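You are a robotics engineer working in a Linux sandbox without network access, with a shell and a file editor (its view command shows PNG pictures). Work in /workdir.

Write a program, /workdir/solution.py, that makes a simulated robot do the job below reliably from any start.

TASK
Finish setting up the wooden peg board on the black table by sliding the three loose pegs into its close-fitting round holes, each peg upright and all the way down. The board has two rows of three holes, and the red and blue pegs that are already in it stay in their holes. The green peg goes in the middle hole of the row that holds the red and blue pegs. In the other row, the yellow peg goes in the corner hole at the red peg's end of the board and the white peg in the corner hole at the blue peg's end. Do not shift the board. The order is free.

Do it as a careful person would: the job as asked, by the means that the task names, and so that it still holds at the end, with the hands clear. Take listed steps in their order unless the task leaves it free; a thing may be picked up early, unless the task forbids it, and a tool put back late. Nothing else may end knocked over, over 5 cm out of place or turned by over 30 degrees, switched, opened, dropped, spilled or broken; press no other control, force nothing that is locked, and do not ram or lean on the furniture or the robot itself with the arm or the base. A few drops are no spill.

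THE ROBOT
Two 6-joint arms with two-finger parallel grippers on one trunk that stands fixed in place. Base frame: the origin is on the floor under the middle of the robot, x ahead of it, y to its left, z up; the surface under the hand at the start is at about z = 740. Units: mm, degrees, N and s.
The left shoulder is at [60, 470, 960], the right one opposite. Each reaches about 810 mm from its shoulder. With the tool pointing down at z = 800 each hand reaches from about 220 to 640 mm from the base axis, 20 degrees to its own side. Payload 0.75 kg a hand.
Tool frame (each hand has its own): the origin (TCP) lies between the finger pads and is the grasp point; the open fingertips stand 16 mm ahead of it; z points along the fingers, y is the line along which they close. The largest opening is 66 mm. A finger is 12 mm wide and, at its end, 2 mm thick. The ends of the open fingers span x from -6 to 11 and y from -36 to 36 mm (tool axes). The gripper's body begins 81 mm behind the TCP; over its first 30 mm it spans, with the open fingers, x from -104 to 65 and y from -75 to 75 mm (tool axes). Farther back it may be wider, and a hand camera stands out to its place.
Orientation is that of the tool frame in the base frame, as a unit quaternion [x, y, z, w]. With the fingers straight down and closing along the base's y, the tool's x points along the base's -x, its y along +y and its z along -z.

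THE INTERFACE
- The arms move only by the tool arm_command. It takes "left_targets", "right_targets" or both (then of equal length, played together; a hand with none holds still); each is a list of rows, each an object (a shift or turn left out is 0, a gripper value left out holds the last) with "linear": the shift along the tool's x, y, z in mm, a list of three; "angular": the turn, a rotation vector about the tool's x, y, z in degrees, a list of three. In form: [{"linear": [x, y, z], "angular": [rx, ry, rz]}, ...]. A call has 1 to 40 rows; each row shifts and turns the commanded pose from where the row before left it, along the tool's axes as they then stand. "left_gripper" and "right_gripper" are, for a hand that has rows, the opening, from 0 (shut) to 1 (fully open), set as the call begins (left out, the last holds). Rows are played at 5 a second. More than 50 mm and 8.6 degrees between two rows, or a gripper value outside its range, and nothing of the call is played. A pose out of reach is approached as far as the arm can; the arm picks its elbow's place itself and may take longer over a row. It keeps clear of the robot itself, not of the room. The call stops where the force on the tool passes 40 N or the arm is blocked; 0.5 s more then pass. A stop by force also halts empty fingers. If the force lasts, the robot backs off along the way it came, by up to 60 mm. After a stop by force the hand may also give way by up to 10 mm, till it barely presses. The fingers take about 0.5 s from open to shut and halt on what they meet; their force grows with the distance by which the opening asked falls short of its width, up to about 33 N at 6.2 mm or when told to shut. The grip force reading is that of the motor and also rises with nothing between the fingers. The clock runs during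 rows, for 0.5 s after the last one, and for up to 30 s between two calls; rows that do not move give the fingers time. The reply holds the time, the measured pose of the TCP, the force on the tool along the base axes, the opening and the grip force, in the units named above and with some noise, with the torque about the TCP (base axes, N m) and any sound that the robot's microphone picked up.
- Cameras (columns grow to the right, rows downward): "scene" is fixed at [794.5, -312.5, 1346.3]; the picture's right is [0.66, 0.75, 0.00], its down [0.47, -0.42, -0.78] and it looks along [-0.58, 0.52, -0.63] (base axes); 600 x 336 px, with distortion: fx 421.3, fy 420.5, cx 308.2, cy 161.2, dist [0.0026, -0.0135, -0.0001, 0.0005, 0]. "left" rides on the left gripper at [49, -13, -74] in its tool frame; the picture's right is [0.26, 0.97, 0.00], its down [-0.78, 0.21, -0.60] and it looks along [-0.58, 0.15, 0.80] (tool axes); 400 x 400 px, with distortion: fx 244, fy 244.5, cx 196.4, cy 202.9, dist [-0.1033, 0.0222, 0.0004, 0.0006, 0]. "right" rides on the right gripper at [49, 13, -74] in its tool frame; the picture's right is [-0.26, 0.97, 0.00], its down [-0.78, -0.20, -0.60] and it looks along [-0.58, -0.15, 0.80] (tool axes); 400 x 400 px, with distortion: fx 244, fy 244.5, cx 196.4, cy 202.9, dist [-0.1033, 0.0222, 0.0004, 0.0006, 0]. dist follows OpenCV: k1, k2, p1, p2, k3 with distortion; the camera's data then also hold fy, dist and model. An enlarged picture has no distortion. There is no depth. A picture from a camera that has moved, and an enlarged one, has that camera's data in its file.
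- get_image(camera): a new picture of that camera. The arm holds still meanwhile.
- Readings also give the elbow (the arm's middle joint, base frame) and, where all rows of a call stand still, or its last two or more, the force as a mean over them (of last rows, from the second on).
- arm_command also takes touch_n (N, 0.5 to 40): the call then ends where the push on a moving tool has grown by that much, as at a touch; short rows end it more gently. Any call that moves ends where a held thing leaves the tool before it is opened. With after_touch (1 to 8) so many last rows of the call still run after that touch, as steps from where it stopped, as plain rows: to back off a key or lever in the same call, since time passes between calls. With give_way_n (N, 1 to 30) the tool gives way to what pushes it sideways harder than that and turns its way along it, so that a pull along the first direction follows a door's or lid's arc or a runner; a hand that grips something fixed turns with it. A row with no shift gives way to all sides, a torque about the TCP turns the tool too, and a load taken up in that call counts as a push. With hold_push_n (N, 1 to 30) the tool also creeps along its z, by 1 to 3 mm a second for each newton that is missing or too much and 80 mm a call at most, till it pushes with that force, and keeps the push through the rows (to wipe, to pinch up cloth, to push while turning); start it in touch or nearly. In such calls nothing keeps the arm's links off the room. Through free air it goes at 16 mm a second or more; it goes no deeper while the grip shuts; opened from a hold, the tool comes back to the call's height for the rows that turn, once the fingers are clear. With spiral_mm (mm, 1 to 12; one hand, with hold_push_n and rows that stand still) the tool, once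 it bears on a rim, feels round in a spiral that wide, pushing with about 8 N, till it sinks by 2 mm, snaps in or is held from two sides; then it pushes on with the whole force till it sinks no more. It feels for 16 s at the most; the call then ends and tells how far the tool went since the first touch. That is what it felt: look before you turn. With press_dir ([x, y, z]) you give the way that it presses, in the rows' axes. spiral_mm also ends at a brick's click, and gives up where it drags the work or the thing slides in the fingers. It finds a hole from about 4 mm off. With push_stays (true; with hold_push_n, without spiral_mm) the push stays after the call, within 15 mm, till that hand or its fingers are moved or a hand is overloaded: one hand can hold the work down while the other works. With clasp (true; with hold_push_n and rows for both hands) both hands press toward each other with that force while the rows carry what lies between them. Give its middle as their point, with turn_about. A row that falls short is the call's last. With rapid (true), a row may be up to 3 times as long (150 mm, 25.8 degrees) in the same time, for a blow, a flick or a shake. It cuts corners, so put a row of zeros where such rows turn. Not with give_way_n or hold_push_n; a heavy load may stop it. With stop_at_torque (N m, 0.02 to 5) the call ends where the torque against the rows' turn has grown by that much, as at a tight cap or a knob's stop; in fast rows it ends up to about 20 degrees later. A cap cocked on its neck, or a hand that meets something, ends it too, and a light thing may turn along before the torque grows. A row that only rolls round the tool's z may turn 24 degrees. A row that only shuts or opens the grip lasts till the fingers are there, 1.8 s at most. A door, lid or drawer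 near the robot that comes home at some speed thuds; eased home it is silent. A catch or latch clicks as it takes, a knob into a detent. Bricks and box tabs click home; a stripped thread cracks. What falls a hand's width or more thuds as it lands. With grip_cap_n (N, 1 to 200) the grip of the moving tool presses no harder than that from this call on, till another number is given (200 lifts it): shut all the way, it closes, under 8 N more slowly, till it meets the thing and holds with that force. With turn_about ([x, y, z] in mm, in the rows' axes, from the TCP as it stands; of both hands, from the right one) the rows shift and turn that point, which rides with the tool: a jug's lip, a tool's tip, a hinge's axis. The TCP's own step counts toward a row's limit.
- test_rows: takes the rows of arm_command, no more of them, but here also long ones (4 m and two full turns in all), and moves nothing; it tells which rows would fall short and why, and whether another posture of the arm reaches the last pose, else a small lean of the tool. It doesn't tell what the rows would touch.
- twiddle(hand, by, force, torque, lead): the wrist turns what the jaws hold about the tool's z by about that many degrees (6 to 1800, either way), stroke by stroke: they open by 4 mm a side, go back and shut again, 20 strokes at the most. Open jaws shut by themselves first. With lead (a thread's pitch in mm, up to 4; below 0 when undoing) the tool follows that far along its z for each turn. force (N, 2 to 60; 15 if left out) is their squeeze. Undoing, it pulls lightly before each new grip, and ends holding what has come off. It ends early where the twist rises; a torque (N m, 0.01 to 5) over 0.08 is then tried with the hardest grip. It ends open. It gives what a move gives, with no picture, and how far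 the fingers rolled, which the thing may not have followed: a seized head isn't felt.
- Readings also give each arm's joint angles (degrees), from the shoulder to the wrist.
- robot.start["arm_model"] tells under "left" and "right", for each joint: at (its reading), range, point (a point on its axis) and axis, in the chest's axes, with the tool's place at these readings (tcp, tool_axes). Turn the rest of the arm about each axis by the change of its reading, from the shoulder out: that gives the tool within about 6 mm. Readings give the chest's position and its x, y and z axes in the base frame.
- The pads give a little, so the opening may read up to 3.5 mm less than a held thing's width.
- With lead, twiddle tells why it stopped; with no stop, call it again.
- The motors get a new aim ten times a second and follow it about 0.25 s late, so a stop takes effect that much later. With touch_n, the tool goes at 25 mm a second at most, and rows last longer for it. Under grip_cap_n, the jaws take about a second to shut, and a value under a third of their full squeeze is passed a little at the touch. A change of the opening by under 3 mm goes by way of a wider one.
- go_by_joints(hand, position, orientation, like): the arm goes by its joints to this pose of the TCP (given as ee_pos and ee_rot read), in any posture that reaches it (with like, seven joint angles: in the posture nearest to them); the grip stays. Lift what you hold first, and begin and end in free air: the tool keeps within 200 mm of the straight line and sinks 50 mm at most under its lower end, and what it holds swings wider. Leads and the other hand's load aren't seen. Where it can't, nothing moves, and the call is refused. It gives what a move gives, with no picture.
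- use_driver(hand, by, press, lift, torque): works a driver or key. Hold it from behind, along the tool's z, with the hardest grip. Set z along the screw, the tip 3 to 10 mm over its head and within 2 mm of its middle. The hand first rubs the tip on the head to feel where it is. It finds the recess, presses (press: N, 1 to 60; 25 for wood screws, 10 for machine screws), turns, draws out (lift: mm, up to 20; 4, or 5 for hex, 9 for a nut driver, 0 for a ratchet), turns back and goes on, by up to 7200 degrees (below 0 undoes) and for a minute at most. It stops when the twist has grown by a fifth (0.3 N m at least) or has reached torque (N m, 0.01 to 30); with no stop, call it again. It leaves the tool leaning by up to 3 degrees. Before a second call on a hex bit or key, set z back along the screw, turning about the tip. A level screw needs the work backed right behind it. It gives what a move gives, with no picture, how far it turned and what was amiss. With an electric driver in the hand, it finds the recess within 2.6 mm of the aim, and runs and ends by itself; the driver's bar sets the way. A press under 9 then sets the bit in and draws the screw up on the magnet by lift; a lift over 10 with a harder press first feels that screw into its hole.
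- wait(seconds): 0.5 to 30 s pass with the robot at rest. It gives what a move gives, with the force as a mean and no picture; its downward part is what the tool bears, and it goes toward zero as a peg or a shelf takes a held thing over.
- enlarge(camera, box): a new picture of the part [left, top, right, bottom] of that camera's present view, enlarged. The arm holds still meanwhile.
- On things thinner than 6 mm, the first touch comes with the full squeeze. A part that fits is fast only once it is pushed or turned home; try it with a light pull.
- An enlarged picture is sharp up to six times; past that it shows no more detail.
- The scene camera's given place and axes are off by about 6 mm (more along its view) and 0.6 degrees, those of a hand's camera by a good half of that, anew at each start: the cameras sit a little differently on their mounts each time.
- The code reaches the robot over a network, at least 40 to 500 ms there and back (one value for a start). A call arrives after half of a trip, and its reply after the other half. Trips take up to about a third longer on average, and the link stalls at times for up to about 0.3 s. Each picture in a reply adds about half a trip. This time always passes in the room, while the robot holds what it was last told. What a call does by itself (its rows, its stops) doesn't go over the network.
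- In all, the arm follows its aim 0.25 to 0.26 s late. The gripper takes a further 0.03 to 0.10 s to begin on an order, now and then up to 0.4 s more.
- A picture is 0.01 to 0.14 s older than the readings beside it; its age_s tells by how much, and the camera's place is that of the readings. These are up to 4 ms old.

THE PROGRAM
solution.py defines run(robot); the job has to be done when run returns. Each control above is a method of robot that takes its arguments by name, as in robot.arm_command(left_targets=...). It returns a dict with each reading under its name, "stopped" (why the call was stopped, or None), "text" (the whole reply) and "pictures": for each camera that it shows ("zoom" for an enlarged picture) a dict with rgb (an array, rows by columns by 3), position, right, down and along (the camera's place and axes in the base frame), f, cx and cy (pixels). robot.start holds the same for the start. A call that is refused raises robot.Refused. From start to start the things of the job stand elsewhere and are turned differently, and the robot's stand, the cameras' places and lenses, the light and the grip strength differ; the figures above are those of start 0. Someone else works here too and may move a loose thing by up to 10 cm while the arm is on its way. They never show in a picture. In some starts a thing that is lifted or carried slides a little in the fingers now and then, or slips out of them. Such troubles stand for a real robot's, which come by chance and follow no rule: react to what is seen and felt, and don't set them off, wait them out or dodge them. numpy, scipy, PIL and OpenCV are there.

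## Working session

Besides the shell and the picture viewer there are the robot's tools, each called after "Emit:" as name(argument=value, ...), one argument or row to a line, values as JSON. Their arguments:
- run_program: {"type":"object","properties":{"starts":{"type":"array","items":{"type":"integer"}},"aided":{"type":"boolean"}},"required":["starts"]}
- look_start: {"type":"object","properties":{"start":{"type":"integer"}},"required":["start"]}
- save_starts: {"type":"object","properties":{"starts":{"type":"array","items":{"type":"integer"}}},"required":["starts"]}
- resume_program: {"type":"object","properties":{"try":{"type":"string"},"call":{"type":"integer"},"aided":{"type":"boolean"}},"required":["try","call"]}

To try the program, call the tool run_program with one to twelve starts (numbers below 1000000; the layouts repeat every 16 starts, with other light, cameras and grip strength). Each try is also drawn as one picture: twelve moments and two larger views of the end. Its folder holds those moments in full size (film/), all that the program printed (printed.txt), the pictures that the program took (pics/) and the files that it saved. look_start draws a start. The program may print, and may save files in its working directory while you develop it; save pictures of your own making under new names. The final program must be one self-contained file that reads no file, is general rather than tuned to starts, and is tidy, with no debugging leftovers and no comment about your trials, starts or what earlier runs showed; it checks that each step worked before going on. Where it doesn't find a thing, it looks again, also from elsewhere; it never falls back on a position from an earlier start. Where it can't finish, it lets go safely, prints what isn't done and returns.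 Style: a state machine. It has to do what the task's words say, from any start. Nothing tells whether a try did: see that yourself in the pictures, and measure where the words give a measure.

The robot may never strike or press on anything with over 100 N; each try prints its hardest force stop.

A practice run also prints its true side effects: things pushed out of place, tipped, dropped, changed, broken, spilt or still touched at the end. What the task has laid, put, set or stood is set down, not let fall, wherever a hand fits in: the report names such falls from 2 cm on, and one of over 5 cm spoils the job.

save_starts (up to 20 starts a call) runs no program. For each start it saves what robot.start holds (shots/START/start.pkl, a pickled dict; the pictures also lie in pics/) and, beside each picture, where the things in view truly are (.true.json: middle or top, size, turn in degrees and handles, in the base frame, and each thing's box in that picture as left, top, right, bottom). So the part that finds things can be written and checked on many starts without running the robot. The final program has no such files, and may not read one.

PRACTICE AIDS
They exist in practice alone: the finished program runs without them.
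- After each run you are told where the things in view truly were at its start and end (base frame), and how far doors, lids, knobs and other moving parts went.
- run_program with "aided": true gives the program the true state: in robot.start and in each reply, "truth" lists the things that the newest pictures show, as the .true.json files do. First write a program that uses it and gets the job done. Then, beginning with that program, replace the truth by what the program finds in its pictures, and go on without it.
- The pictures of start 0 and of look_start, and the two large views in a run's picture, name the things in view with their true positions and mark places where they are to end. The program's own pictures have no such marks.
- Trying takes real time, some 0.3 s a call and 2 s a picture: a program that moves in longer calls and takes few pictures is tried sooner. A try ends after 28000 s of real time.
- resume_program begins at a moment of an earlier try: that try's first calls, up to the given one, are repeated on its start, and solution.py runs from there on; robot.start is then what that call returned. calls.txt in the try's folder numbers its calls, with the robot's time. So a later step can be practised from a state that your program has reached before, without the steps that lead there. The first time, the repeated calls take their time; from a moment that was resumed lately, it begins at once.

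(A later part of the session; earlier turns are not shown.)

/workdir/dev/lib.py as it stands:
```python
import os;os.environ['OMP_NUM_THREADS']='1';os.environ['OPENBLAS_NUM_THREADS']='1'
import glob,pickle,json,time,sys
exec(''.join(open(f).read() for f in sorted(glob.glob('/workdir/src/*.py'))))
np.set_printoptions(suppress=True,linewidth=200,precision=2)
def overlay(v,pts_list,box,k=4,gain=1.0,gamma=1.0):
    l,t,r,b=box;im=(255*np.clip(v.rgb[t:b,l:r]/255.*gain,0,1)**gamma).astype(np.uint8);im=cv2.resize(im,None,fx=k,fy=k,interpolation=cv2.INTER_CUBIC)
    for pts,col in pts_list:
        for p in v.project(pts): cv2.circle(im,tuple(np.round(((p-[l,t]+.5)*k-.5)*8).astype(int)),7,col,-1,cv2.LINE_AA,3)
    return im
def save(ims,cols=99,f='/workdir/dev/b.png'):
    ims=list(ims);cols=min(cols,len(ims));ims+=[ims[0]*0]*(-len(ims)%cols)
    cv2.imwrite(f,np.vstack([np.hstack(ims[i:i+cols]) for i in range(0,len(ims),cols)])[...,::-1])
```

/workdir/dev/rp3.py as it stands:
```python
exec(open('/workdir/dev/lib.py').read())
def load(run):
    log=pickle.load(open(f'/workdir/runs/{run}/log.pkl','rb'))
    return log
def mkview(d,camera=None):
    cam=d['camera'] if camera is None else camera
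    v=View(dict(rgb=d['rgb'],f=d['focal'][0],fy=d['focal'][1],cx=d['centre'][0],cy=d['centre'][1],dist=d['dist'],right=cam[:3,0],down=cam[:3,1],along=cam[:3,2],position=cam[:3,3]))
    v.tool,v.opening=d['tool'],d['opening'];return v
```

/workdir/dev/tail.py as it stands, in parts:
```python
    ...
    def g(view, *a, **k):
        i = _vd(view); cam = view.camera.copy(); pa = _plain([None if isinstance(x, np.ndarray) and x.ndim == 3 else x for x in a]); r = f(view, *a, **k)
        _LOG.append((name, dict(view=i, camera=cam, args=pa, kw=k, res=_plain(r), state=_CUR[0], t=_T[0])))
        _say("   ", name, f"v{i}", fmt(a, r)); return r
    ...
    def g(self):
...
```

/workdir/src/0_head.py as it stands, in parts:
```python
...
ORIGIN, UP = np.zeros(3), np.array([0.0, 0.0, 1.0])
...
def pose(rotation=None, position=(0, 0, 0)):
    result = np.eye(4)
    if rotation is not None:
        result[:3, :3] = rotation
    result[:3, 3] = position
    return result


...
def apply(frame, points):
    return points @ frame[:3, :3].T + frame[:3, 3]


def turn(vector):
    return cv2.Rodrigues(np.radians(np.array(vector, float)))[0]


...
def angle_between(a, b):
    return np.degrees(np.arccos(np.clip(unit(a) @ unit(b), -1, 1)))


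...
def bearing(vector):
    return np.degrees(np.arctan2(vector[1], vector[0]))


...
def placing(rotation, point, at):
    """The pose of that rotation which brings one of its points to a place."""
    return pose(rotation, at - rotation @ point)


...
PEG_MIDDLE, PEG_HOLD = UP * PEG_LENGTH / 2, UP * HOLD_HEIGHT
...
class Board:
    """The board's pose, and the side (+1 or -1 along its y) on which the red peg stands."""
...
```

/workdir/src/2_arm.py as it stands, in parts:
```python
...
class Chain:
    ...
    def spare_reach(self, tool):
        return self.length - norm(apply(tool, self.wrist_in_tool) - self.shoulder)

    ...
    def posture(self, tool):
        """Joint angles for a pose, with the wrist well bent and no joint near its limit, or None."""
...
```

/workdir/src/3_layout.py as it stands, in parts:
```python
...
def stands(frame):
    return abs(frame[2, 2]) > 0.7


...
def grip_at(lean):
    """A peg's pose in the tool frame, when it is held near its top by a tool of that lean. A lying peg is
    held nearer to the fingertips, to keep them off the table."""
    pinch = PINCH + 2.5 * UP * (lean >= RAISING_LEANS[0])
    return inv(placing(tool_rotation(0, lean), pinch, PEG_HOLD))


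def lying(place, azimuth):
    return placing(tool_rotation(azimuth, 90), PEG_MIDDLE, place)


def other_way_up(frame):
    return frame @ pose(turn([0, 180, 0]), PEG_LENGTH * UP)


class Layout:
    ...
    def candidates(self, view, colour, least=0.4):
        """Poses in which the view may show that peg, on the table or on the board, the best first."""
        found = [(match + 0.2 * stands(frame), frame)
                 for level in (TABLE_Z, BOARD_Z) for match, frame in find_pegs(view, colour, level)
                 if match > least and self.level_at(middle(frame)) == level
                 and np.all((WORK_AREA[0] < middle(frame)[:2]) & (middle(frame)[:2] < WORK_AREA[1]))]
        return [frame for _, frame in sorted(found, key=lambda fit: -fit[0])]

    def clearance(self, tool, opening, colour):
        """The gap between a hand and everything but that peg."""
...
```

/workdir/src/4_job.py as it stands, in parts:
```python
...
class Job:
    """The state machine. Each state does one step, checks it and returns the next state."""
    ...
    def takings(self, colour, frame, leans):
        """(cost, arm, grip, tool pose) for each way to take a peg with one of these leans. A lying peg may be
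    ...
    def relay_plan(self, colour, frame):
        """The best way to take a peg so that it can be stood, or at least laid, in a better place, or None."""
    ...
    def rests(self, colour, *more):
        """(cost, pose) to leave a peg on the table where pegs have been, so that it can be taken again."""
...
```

Emit:
run_program(
  starts=[4,7,12,9],
)

```text
start 4: the program ran to its end; ended at 363 s after 181 calls; force stops 0; side effects: none; picture: runs/020_start4/film.png
truly, at the start (base frame, mm): wooden peg middle [490.0, -180.0, 770.0], turned -149.0 degrees; back middle hole top [404.0, -84.0, 746.0], turned -90.0 degrees; wooden peg middle [400.0, 46.0, 770.0], turned -90.0 degrees; front left hole top [356.0, -36.0, 746.0], turned -90.0 degrees; wooden peg middle [378.0, -347.0, 770.0], turned -168.0 degrees; front right hole top [356.0, -132.0, 746.0], turned -90.0 degrees; wooden peg middle [404.0, -36.0, 776.0], turned -90.0 degrees; peg board middle [380.0, -84.0, 753.0], turned -90.0 degrees; wooden peg middle [404.0, -132.0, 776.0], turned -90.0 degrees; tumbler middle [645.0, 30.0, 786.0], turned -90.0 degrees; foam ball middle [676.0, -501.0, 772.0], turned -87.0 degrees; second target rod middle [752.0, -496.0, 774.0], turned to 0.0 degrees (shut 0.0, open 8.0); lid middle [780.0, 30.0, 900.0], turned -60.0 degrees
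truly, at the end (base frame, mm): wooden peg middle [404.0, -84.0, 776.0], turned -108.0 degrees; back middle hole top [404.0, -84.0, 746.0], turned -90.0 degrees; wooden peg middle [356.0, -37.0, 776.0], turned -93.0 degrees; front left hole top [356.0, -36.0, 746.0], turned -90.0 degrees; wooden peg middle [356.0, -132.0, 776.0], turned 114.0 degrees; front right hole top [356.0, -132.0, 746.0], turned -90.0 degrees; wooden peg middle [404.0, -132.0, 776.0], turned -90.0 degrees; foam ball middle [676.0, -501.0, 772.0], turned -87.0 degrees; peg board middle [380.0, -84.0, 753.0], turned -90.0 degrees
truly, parts that move: second target rod turns from 0 (shut) to 8 (open) degrees: 0 at the start, 0 to 0 on the way, 0 at the end
A move was cut short: test drop
A move was cut short: test drop
SiAGL!!R iAGLcaeIR iAGL!!R iAAGLTDR iAGLcaeIR iAGLcaeIR iF | calls 181 pics 59 t 363 real 285

start 7: the program ran to its end; ended at 603 s after 286 calls; force stops 0; side effects: none; picture: runs/020_start7/film.png
truly, at the start (base frame, mm): wooden peg middle [408.0, -194.0, 770.0], turned -33.0 degrees; back middle hole top [354.0, 40.0, 746.0], turned -90.0 degrees; wooden peg middle [350.0, 170.0, 770.0], turned -90.0 degrees; front left hole top [306.0, 88.0, 746.0], turned -90.0 degrees; wooden peg middle [289.0, -81.0, 770.0], turned 70.0 degrees; front right hole top [306.0, -8.0, 746.0], turned -90.0 degrees; wooden peg middle [354.0, 88.0, 776.0], turned -90.0 degrees; wooden peg middle [354.0, -8.0, 776.0], turned -90.0 degrees; peg board middle [330.0, 40.0, 753.0], turned -90.0 degrees; tumbler middle [595.0, 30.0, 786.0], turned -90.0 degrees; spare ball middle [690.0, 393.0, 775.0], turned -90.0 degrees; travel mug middle [730.0, 30.0,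 816.0], turned -60.0 degrees; spare ball middle [684.0, 466.0, 775.0], turned -90.0 degrees
truly, at the end (base frame, mm): wooden peg middle [355.0, 40.0, 776.0], turned 158.0 degrees; back middle hole top [354.0, 40.0, 746.0], turned -90.0 degrees; wooden peg middle [307.0, 88.0, 776.0], turned -96.0 degrees; front left hole top [307.0, 88.0, 746.0], turned -90.0 degrees; wooden peg middle [307.0, -8.0, 776.0], turned 73.0 degrees; front right hole top [306.0, -8.0, 746.0], turned -90.0 degrees; foam ball middle [626.0, -501.0, 772.0], turned -87.0 degrees; spare ball middle [684.0, 466.0, 775.0], turned -90.0 degrees; wooden peg middle [355.0, 88.0, 776.0], turned -90.0 degrees; spare ball middle [690.0, 393.0, 775.0], turned -90.0 degrees; second target rod middle [702.0, -496.0, 774.0], turned to 0.0 degrees (shut 0.0, open 8.0)
truly, parts that move: second target rod turns from 0 (shut) to 8 (open) degrees: 0 at the start, 0 to 0 on the way, 0 at the end; first target rod turns from 0 (shut) to 8 (open) degrees: -0 at the start, -0 to -0 on the way, -0 at the end
A move was cut short: test drop
A move was cut short: test drop
SiAGL!!R iAGL!!R iAAGLTDR iAAGLTDR iAGLTDR iAGLcaeIR iiAGLTDR iAGLcaeLcaeIR iiAGLcaeIR iF | calls 286 pics 96 t 603 real 466

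start 12: the program ran to its end; ended at 391 s after 174 calls; force stops 0; side effects: none; picture: runs/020_start12/film.png
truly, at the start (base frame, mm): wooden peg middle [517.0, -56.0, 770.0], turned 146.0 degrees; back middle hole top [404.0, 42.0, 746.0], turned -90.0 degrees; wooden peg middle [400.0, 172.0, 770.0], turned -90.0 degrees; front left hole top [356.0, 90.0, 746.0], turned -90.0 degrees; wooden peg middle [367.0, -173.0, 770.0], turned 144.0 degrees; front right hole top [356.0, -6.0, 746.0], turned -90.0 degrees; wooden peg middle [404.0, 90.0, 776.0], turned -90.0 degrees; wooden peg middle [404.0, -6.0, 776.0], turned -90.0 degrees; peg board middle [380.0, 42.0, 753.0], turned -90.0 degrees; tumbler middle [645.0, 80.0, 786.0], turned -90.0 degrees
truly, at the end (base frame, mm): wooden peg middle [493.0, -38.0, 750.0], turned -134.0 degrees; back middle hole top [404.0, 42.0, 746.0], turned -90.0 degrees; wooden peg middle [356.0, 90.0, 776.0], turned -97.0 degrees; front left hole top [356.0, 90.0, 746.0], turned -90.0 degrees; wooden peg middle [356.0, -6.0, 776.0], turned 131.0 degrees; front right hole top [356.0, -6.0, 746.0], turned -90.0 degrees; foam ball middle [676.0, -451.0, 772.0], turned -87.0 degrees; wooden peg middle [404.0, 90.0, 776.0], turned -90.0 degrees
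A move was cut short: test drop
A move was cut short: test drop
Not done: the green peg is not in its hole.
SiAGL!!R iAGL!!R iAGLcaeIR iiAGLcaeIR iSiSiSiSiSiSiSiSiSF | calls 174 pics 64 t 391 real 316

start 9: the program ran to its end; ended at 458 s after 216 calls; force stops 0; side effects: none; picture: runs/020_start9/film.png
truly, at the start (base frame, mm): wooden peg middle [459.0, -62.0, 770.0], turned -177.0 degrees; back middle hole top [354.0, 38.0, 746.0], turned -90.0 degrees; wooden peg middle [350.0, 168.0, 770.0], turned -90.0 degrees; front left hole top [306.0, 86.0, 746.0], turned -90.0 degrees; wooden peg middle [326.0, -206.0, 770.0], turned -60.0 degrees; front right hole top [306.0, -10.0, 746.0], turned -90.0 degrees; wooden peg middle [354.0, 86.0, 776.0], turned -90.0 degrees; wooden peg middle [354.0, -10.0, 776.0], turned -90.0 degrees; peg board middle [330.0, 38.0, 753.0], turned -90.0 degrees; tumbler middle [595.0, 80.0, 786.0], turned -90.0 degrees; lid middle [730.0, 80.0, 900.0], turned -60.0 degrees; travel mug middle [730.0, 80.0, 816.0], turned -60.0 degrees
truly, at the end (base frame, mm): wooden peg middle [354.0, 39.0, 776.0], turned 73.0 degrees; back middle hole top [354.0, 38.0, 746.0], turned -90.0 degrees; wooden peg middle [306.0, 87.0, 776.0], turned -100.0 degrees; front left hole top [306.0, 86.0, 746.0], turned -90.0 degrees; wooden peg middle [306.0, -10.0, 776.0], turned 54.0 degrees; front right hole top [306.0, -10.0, 746.0], turned -90.0 degrees; foam ball middle [626.0, -451.0, 772.0], turned -87.0 degrees; wooden peg middle [354.0, 86.0, 776.0], turned -90.0 degrees; second target rod middle [702.0, -446.0, 774.0], turned to 0.0 degrees (shut 0.0, open 8.0); foam ball middle [658.0, -642.0, 773.0],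 turned -75.0 degrees
truly, parts that move: second target rod turns from 0 (shut) to 8 (open) degrees: 0 at the start, 0 to 0 on the way, 0 at the end; first target rod turns from 0 (shut) to 8 (open) degrees: -0 at the start, -0 to -0 on the way, -0 at the end
A move was cut short: test drop
A move was cut short: test drop
SiAGL!!R iAGLTDR iAGLcaeIR iAGL!!R iAGLTDR iAGLcaeIR iiAGLcaeIR iF | calls 216 pics 68 t 458 real 351
```

```bash
cd /workdir && for s in 4 7; do grep -v "~" runs/020_start$s/trace.txt | grep -E "approach|fit_peg|loose|grasp|set_down|release" | awk '/approach.* (55|65|80|105|125).0$/{p=1} p{print} /grasp/{p=0}' | cut -c1-150 | head -32; done; cat > dev/t_lie3.py <<'E'
exec(open('/workdir/dev/lib.py').read())
class R: pass
d=pickle.load(open(f'/workdir/shots/12/start.pkl','rb'));r=R();r.start=d;j=Job(r)
L=j.layout;L.board=Board(pose(position=[380,42,766]),1);L.seated+=['white','yellow']
f=lying(np.array([493,-38,749.5]),-134)
for arm in j.arms:
  for e in (f,other_way_up(f)):
    for lean in (55,65,80,105,115,125,135):
      o=f'{arm.side} {bearing(e[:3,2]):.0f} {lean}'
      for sk in (0,-14,14):
        t=placing(turn(sk*UP)@e[:3,:3],PEG_HOLD,apply(e,PEG_HOLD))@inv(grip_at(lean))
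        o+=f' | sp {arm.chain.spare_reach(t):.0f} gap {L.clearance(t,42,"green"):.0f} {arm.chain.posture(t) is not None}'
      if arm.chain.spare_reach(t)>0: print(o)
E
python3 dev/t_lie3.py
```

```text
[152] approach white right tcp [ 362.2 -115.5  946. ] w 65.9 grip [35.6 -0.  34. ] 55.0
[164]     fit_peg v212 white [ 336.3 -285.1  753.5] d[2.3 8.2 4. ] ax[ 37.1 -43.7] ag 0.98
[168]     fit_peg v217 white [ 326.1 -294.2  756.2] d[-7.7 -6.8  3.1] ax[ 46.4 -33.6] ag 0.00
[168]     fit_peg v217 white [ 370.1 -264.4  736.6] d[-0.4  0.8 -3.4] ax[1.8 1.6] ag 0.44
[168]     fit_peg v217 white [ 370.  -264.3  736.4] d[-0.4  0.8 -3.6] ax[1.8 1.7] ag 0.45
[168]     fit_peg v217 white [ 369.8 -264.   735.9] d[ 0.1 -0.3 -4.1] ax[1.8 1.8] ag 0.44
[168]     fit_peg v217 white [ 375.4 -274.5  751.8] d[-2.5 -0.6  2.3] ax[-24.2  51.9] ag 0.95
[172]     loose {'yellow': ([403.0, 42.0, 770.0], 'up'), 'white': ([363.0, -247.0, 752.0], 'LYING')} ['green']
[172] approach white right tcp [ 388.9 -341.6  878.8] w 42.2 grip [35.6 -0.  34. ] 55.0
[180]     fit_peg v229 white [ 346.7 -220.   753.2] d[-3.4  0.1  1.3] ax[ 24.3 -51.9] ag 0.98
[183]     fit_peg v234 white [ 349.6 -219.   753.2] d[2.8 0.9 0.3] ax[ 24.3 -51.9] ag 0.94
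[186]     fit_peg v239 white [ 351.8 -217.7  753.4] d[2.1 1.3 0.3] ax[ 24.2 -51.9] ag 0.98
[186] grasp white right tcp [ 371.5 -264.   760.5] w 42.2 grip [35.6 -0.  34. ] 55.0
[84] approach white right tcp [318.   19.  950.8] w 65.7 grip [42.4 -0.  17.6] 80.0
[92]     fit_peg v114 white [287.4 -89.2 750.4] d[-9.4 -0.1  0.9] ax[27.5 50.2] ag 0.51
[92]     fit_peg v114 white [285.4 -88.  750.4] d[-1.4  1.1  0.9] ax[31.3 48. ] ag 0.91
[96]     fit_peg v120 white [296.8 -95.3 751. ] d[ 0.3 -2.3  0.5] ax[ 6.1 57. ] ag 0.00
[96]     fit_peg v120 white [ 292.4 -139.6  749.4] d[-2.6 -5.  -0.1] ax[28. 50.] ag 0.98
[100]     loose {'yellow': ([352.0, 179.0, 770.0], 'up'), 'white': ([307.0, -113.0, 749.0], 'LYING')} []
[100] approach white right tcp [310.  -41.3 878.2] w 41.9 grip [42.4 -0.  17.6] 80.0
[106]     fit_peg v129 white [ 292.8 -140.3  749.6] d[ 0.4 -0.7  0.3] ax[27.9 50. ] ag 1.00
[109]     fit_peg v134 white [ 291.3 -140.9  748.8] d[-1.4 -0.7 -0.9] ax[27.5 50.3] ag 0.98
[112]     fit_peg v139 white [ 290.2 -141.1  748.4] d[-0.7 -0.3 -0.6] ax[27.2 50.4] ag 0.97
[112] grasp white right tcp [ 314.5 -100.8  762.4] w 41.9 grip [42.4 -0.  17.6] 80.0
[164] approach white right tcp [ 376.6 -193.   907.8] w 42.1 grip [39.2 -0.  27.8] 65.0
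[174]     fit_peg v205 white [ 379.7 -183.3  747.5] d[ 2.2 -0.6 -5.7] ax[54.1 18.8] ag 0.97
[177]     fit_peg v210 white [ 378.7 -185.4  746.3] d[-1.8  0.2 -1. ] ax[53.8 19.7] ag 1.00
[180]     fit_peg v215 white [ 377.8 -186.7  746.4] d[-1.5  0.4 -0.8] ax[53.6 20.1] ag 0.98
[180] grasp white right tcp [ 422.1 -170.7  753.4] w 42.1 grip [39.2 -0.  27.8] 65.0
[222] approach white right tcp [316.8  19.7 946.3] w 65.7 grip [39.2 -0.  27.8] 65.0
[232]     fit_peg v262 white [ 419.7 -208.5  750.6] d[-5.  -4.5  1.1] ax[43.  37.8] ag 0.98
[235]     fit_peg v267 white [ 419.3 -208.8  749.4] d[-2.2  1.6 -1.3] ax[42.7 38.1] ag 0.96
[238]     fit_peg v272 white [ 418.9 -209.3  748.7] d[-2.   1.1 -1. ] ax[42.6 38.4] ag 1.00
[238] grasp white right tcp [ 453.5 -177.   757. ] w 41.4 grip [39.2 -0.  27.8] 65.0
[365] approach green right tcp [ 326.  -450.5 1003. ] w 66.1 grip [35.6 -0.  34. ] 55.0
[381]     fit_peg v436 green [ 379.4 -224.3  738.8] d[ -6.3  -4.2 -10.7] ax[ 44.9 -35.6] ag 0.95
[384]     fit_peg v441 green [ 375.  -225.3  740.7] d[-7.5 -4.6  0.9] ax[ 45.3 -35. ] ag 0.95
[388]     fit_peg v446 green [ 372.6 -226.3  742.7] d[-5.8 -4.9  1. ] ax[ 45.5 -34.7] ag 0.96
[388] grasp green right tcp [ 413.9 -255.2  749.8] w 41.5 grip [35.6 -0.  34. ] 55.0
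right -134 55 | sp 126 gap 19 False | sp 122 gap 6 False | sp 121 gap 22 False
right -134 65 | sp 95 gap 19 False | sp 93 gap 9 True | sp 92 gap 23 True
right -134 80 | sp 44 gap 20 False | sp 43 gap 12 True | sp 42 gap 26 True
right 46 135 | sp 9 gap 0 False | sp 5 gap 0 False | sp 4 gap 0 False
```

```bash
cd /workdir && grep loose runs/020_start12/trace.txt | tail -2; cat > dev/t_lie3.py <<'E'
exec(open('/workdir/dev/rp3.py').read())
class R: pass
log=load('020_start12');r=R();r.start=log[0][1];j=Job(r)
L=j.layout;L.board=Board(pose(position=[380,42,766]),1);L.seated+=['white','yellow'];j.spots=[np.array([517,-56,770.]),np.array([367,-173,770.]),np.array([400,172,770.])]
i=[i for i,(k,e) in enumerate(log) if k=='view' and e['tool'] is None][-2];v=mkview(log[i][1])
f=L.candidates(v,'green')[0];print(f,bearing(f[:3,2]))
print([(c,a.side,angle_between(g[:3,2],-UP)) for c,a,g,t in j.takings('green',f,(55,65,80))])
print([(c,stands(x),x[:2,3].round()) for c,x in j.rests('green')][:4])
print(j.relay_plan('green',f))
E
python3 dev/t_lie3.py
```

```text
[373]     loose {'green': ([494.0, -36.0, 750.0], 'LYING')} ['white', 'yellow']
[382]     loose {'green': ([494.0, -36.0, 750.0], 'LYING')} ['white', 'yellow']
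[[  0.    -0.71  -0.71 515.11]
 [ -0.    -0.71   0.71 -57.69]
 [ -1.     0.    -0.   749.5 ]
 [  0.     0.     0.     1.  ]] 135.0
[]
[(0.0, np.True_, array([517., -56.])), (2.0, np.True_, array([ 367., -173.])), (np.float64(4.5), np.True_, array([400., 172.])), (100.0, np.False_, array([491., -71.]))]
None
```

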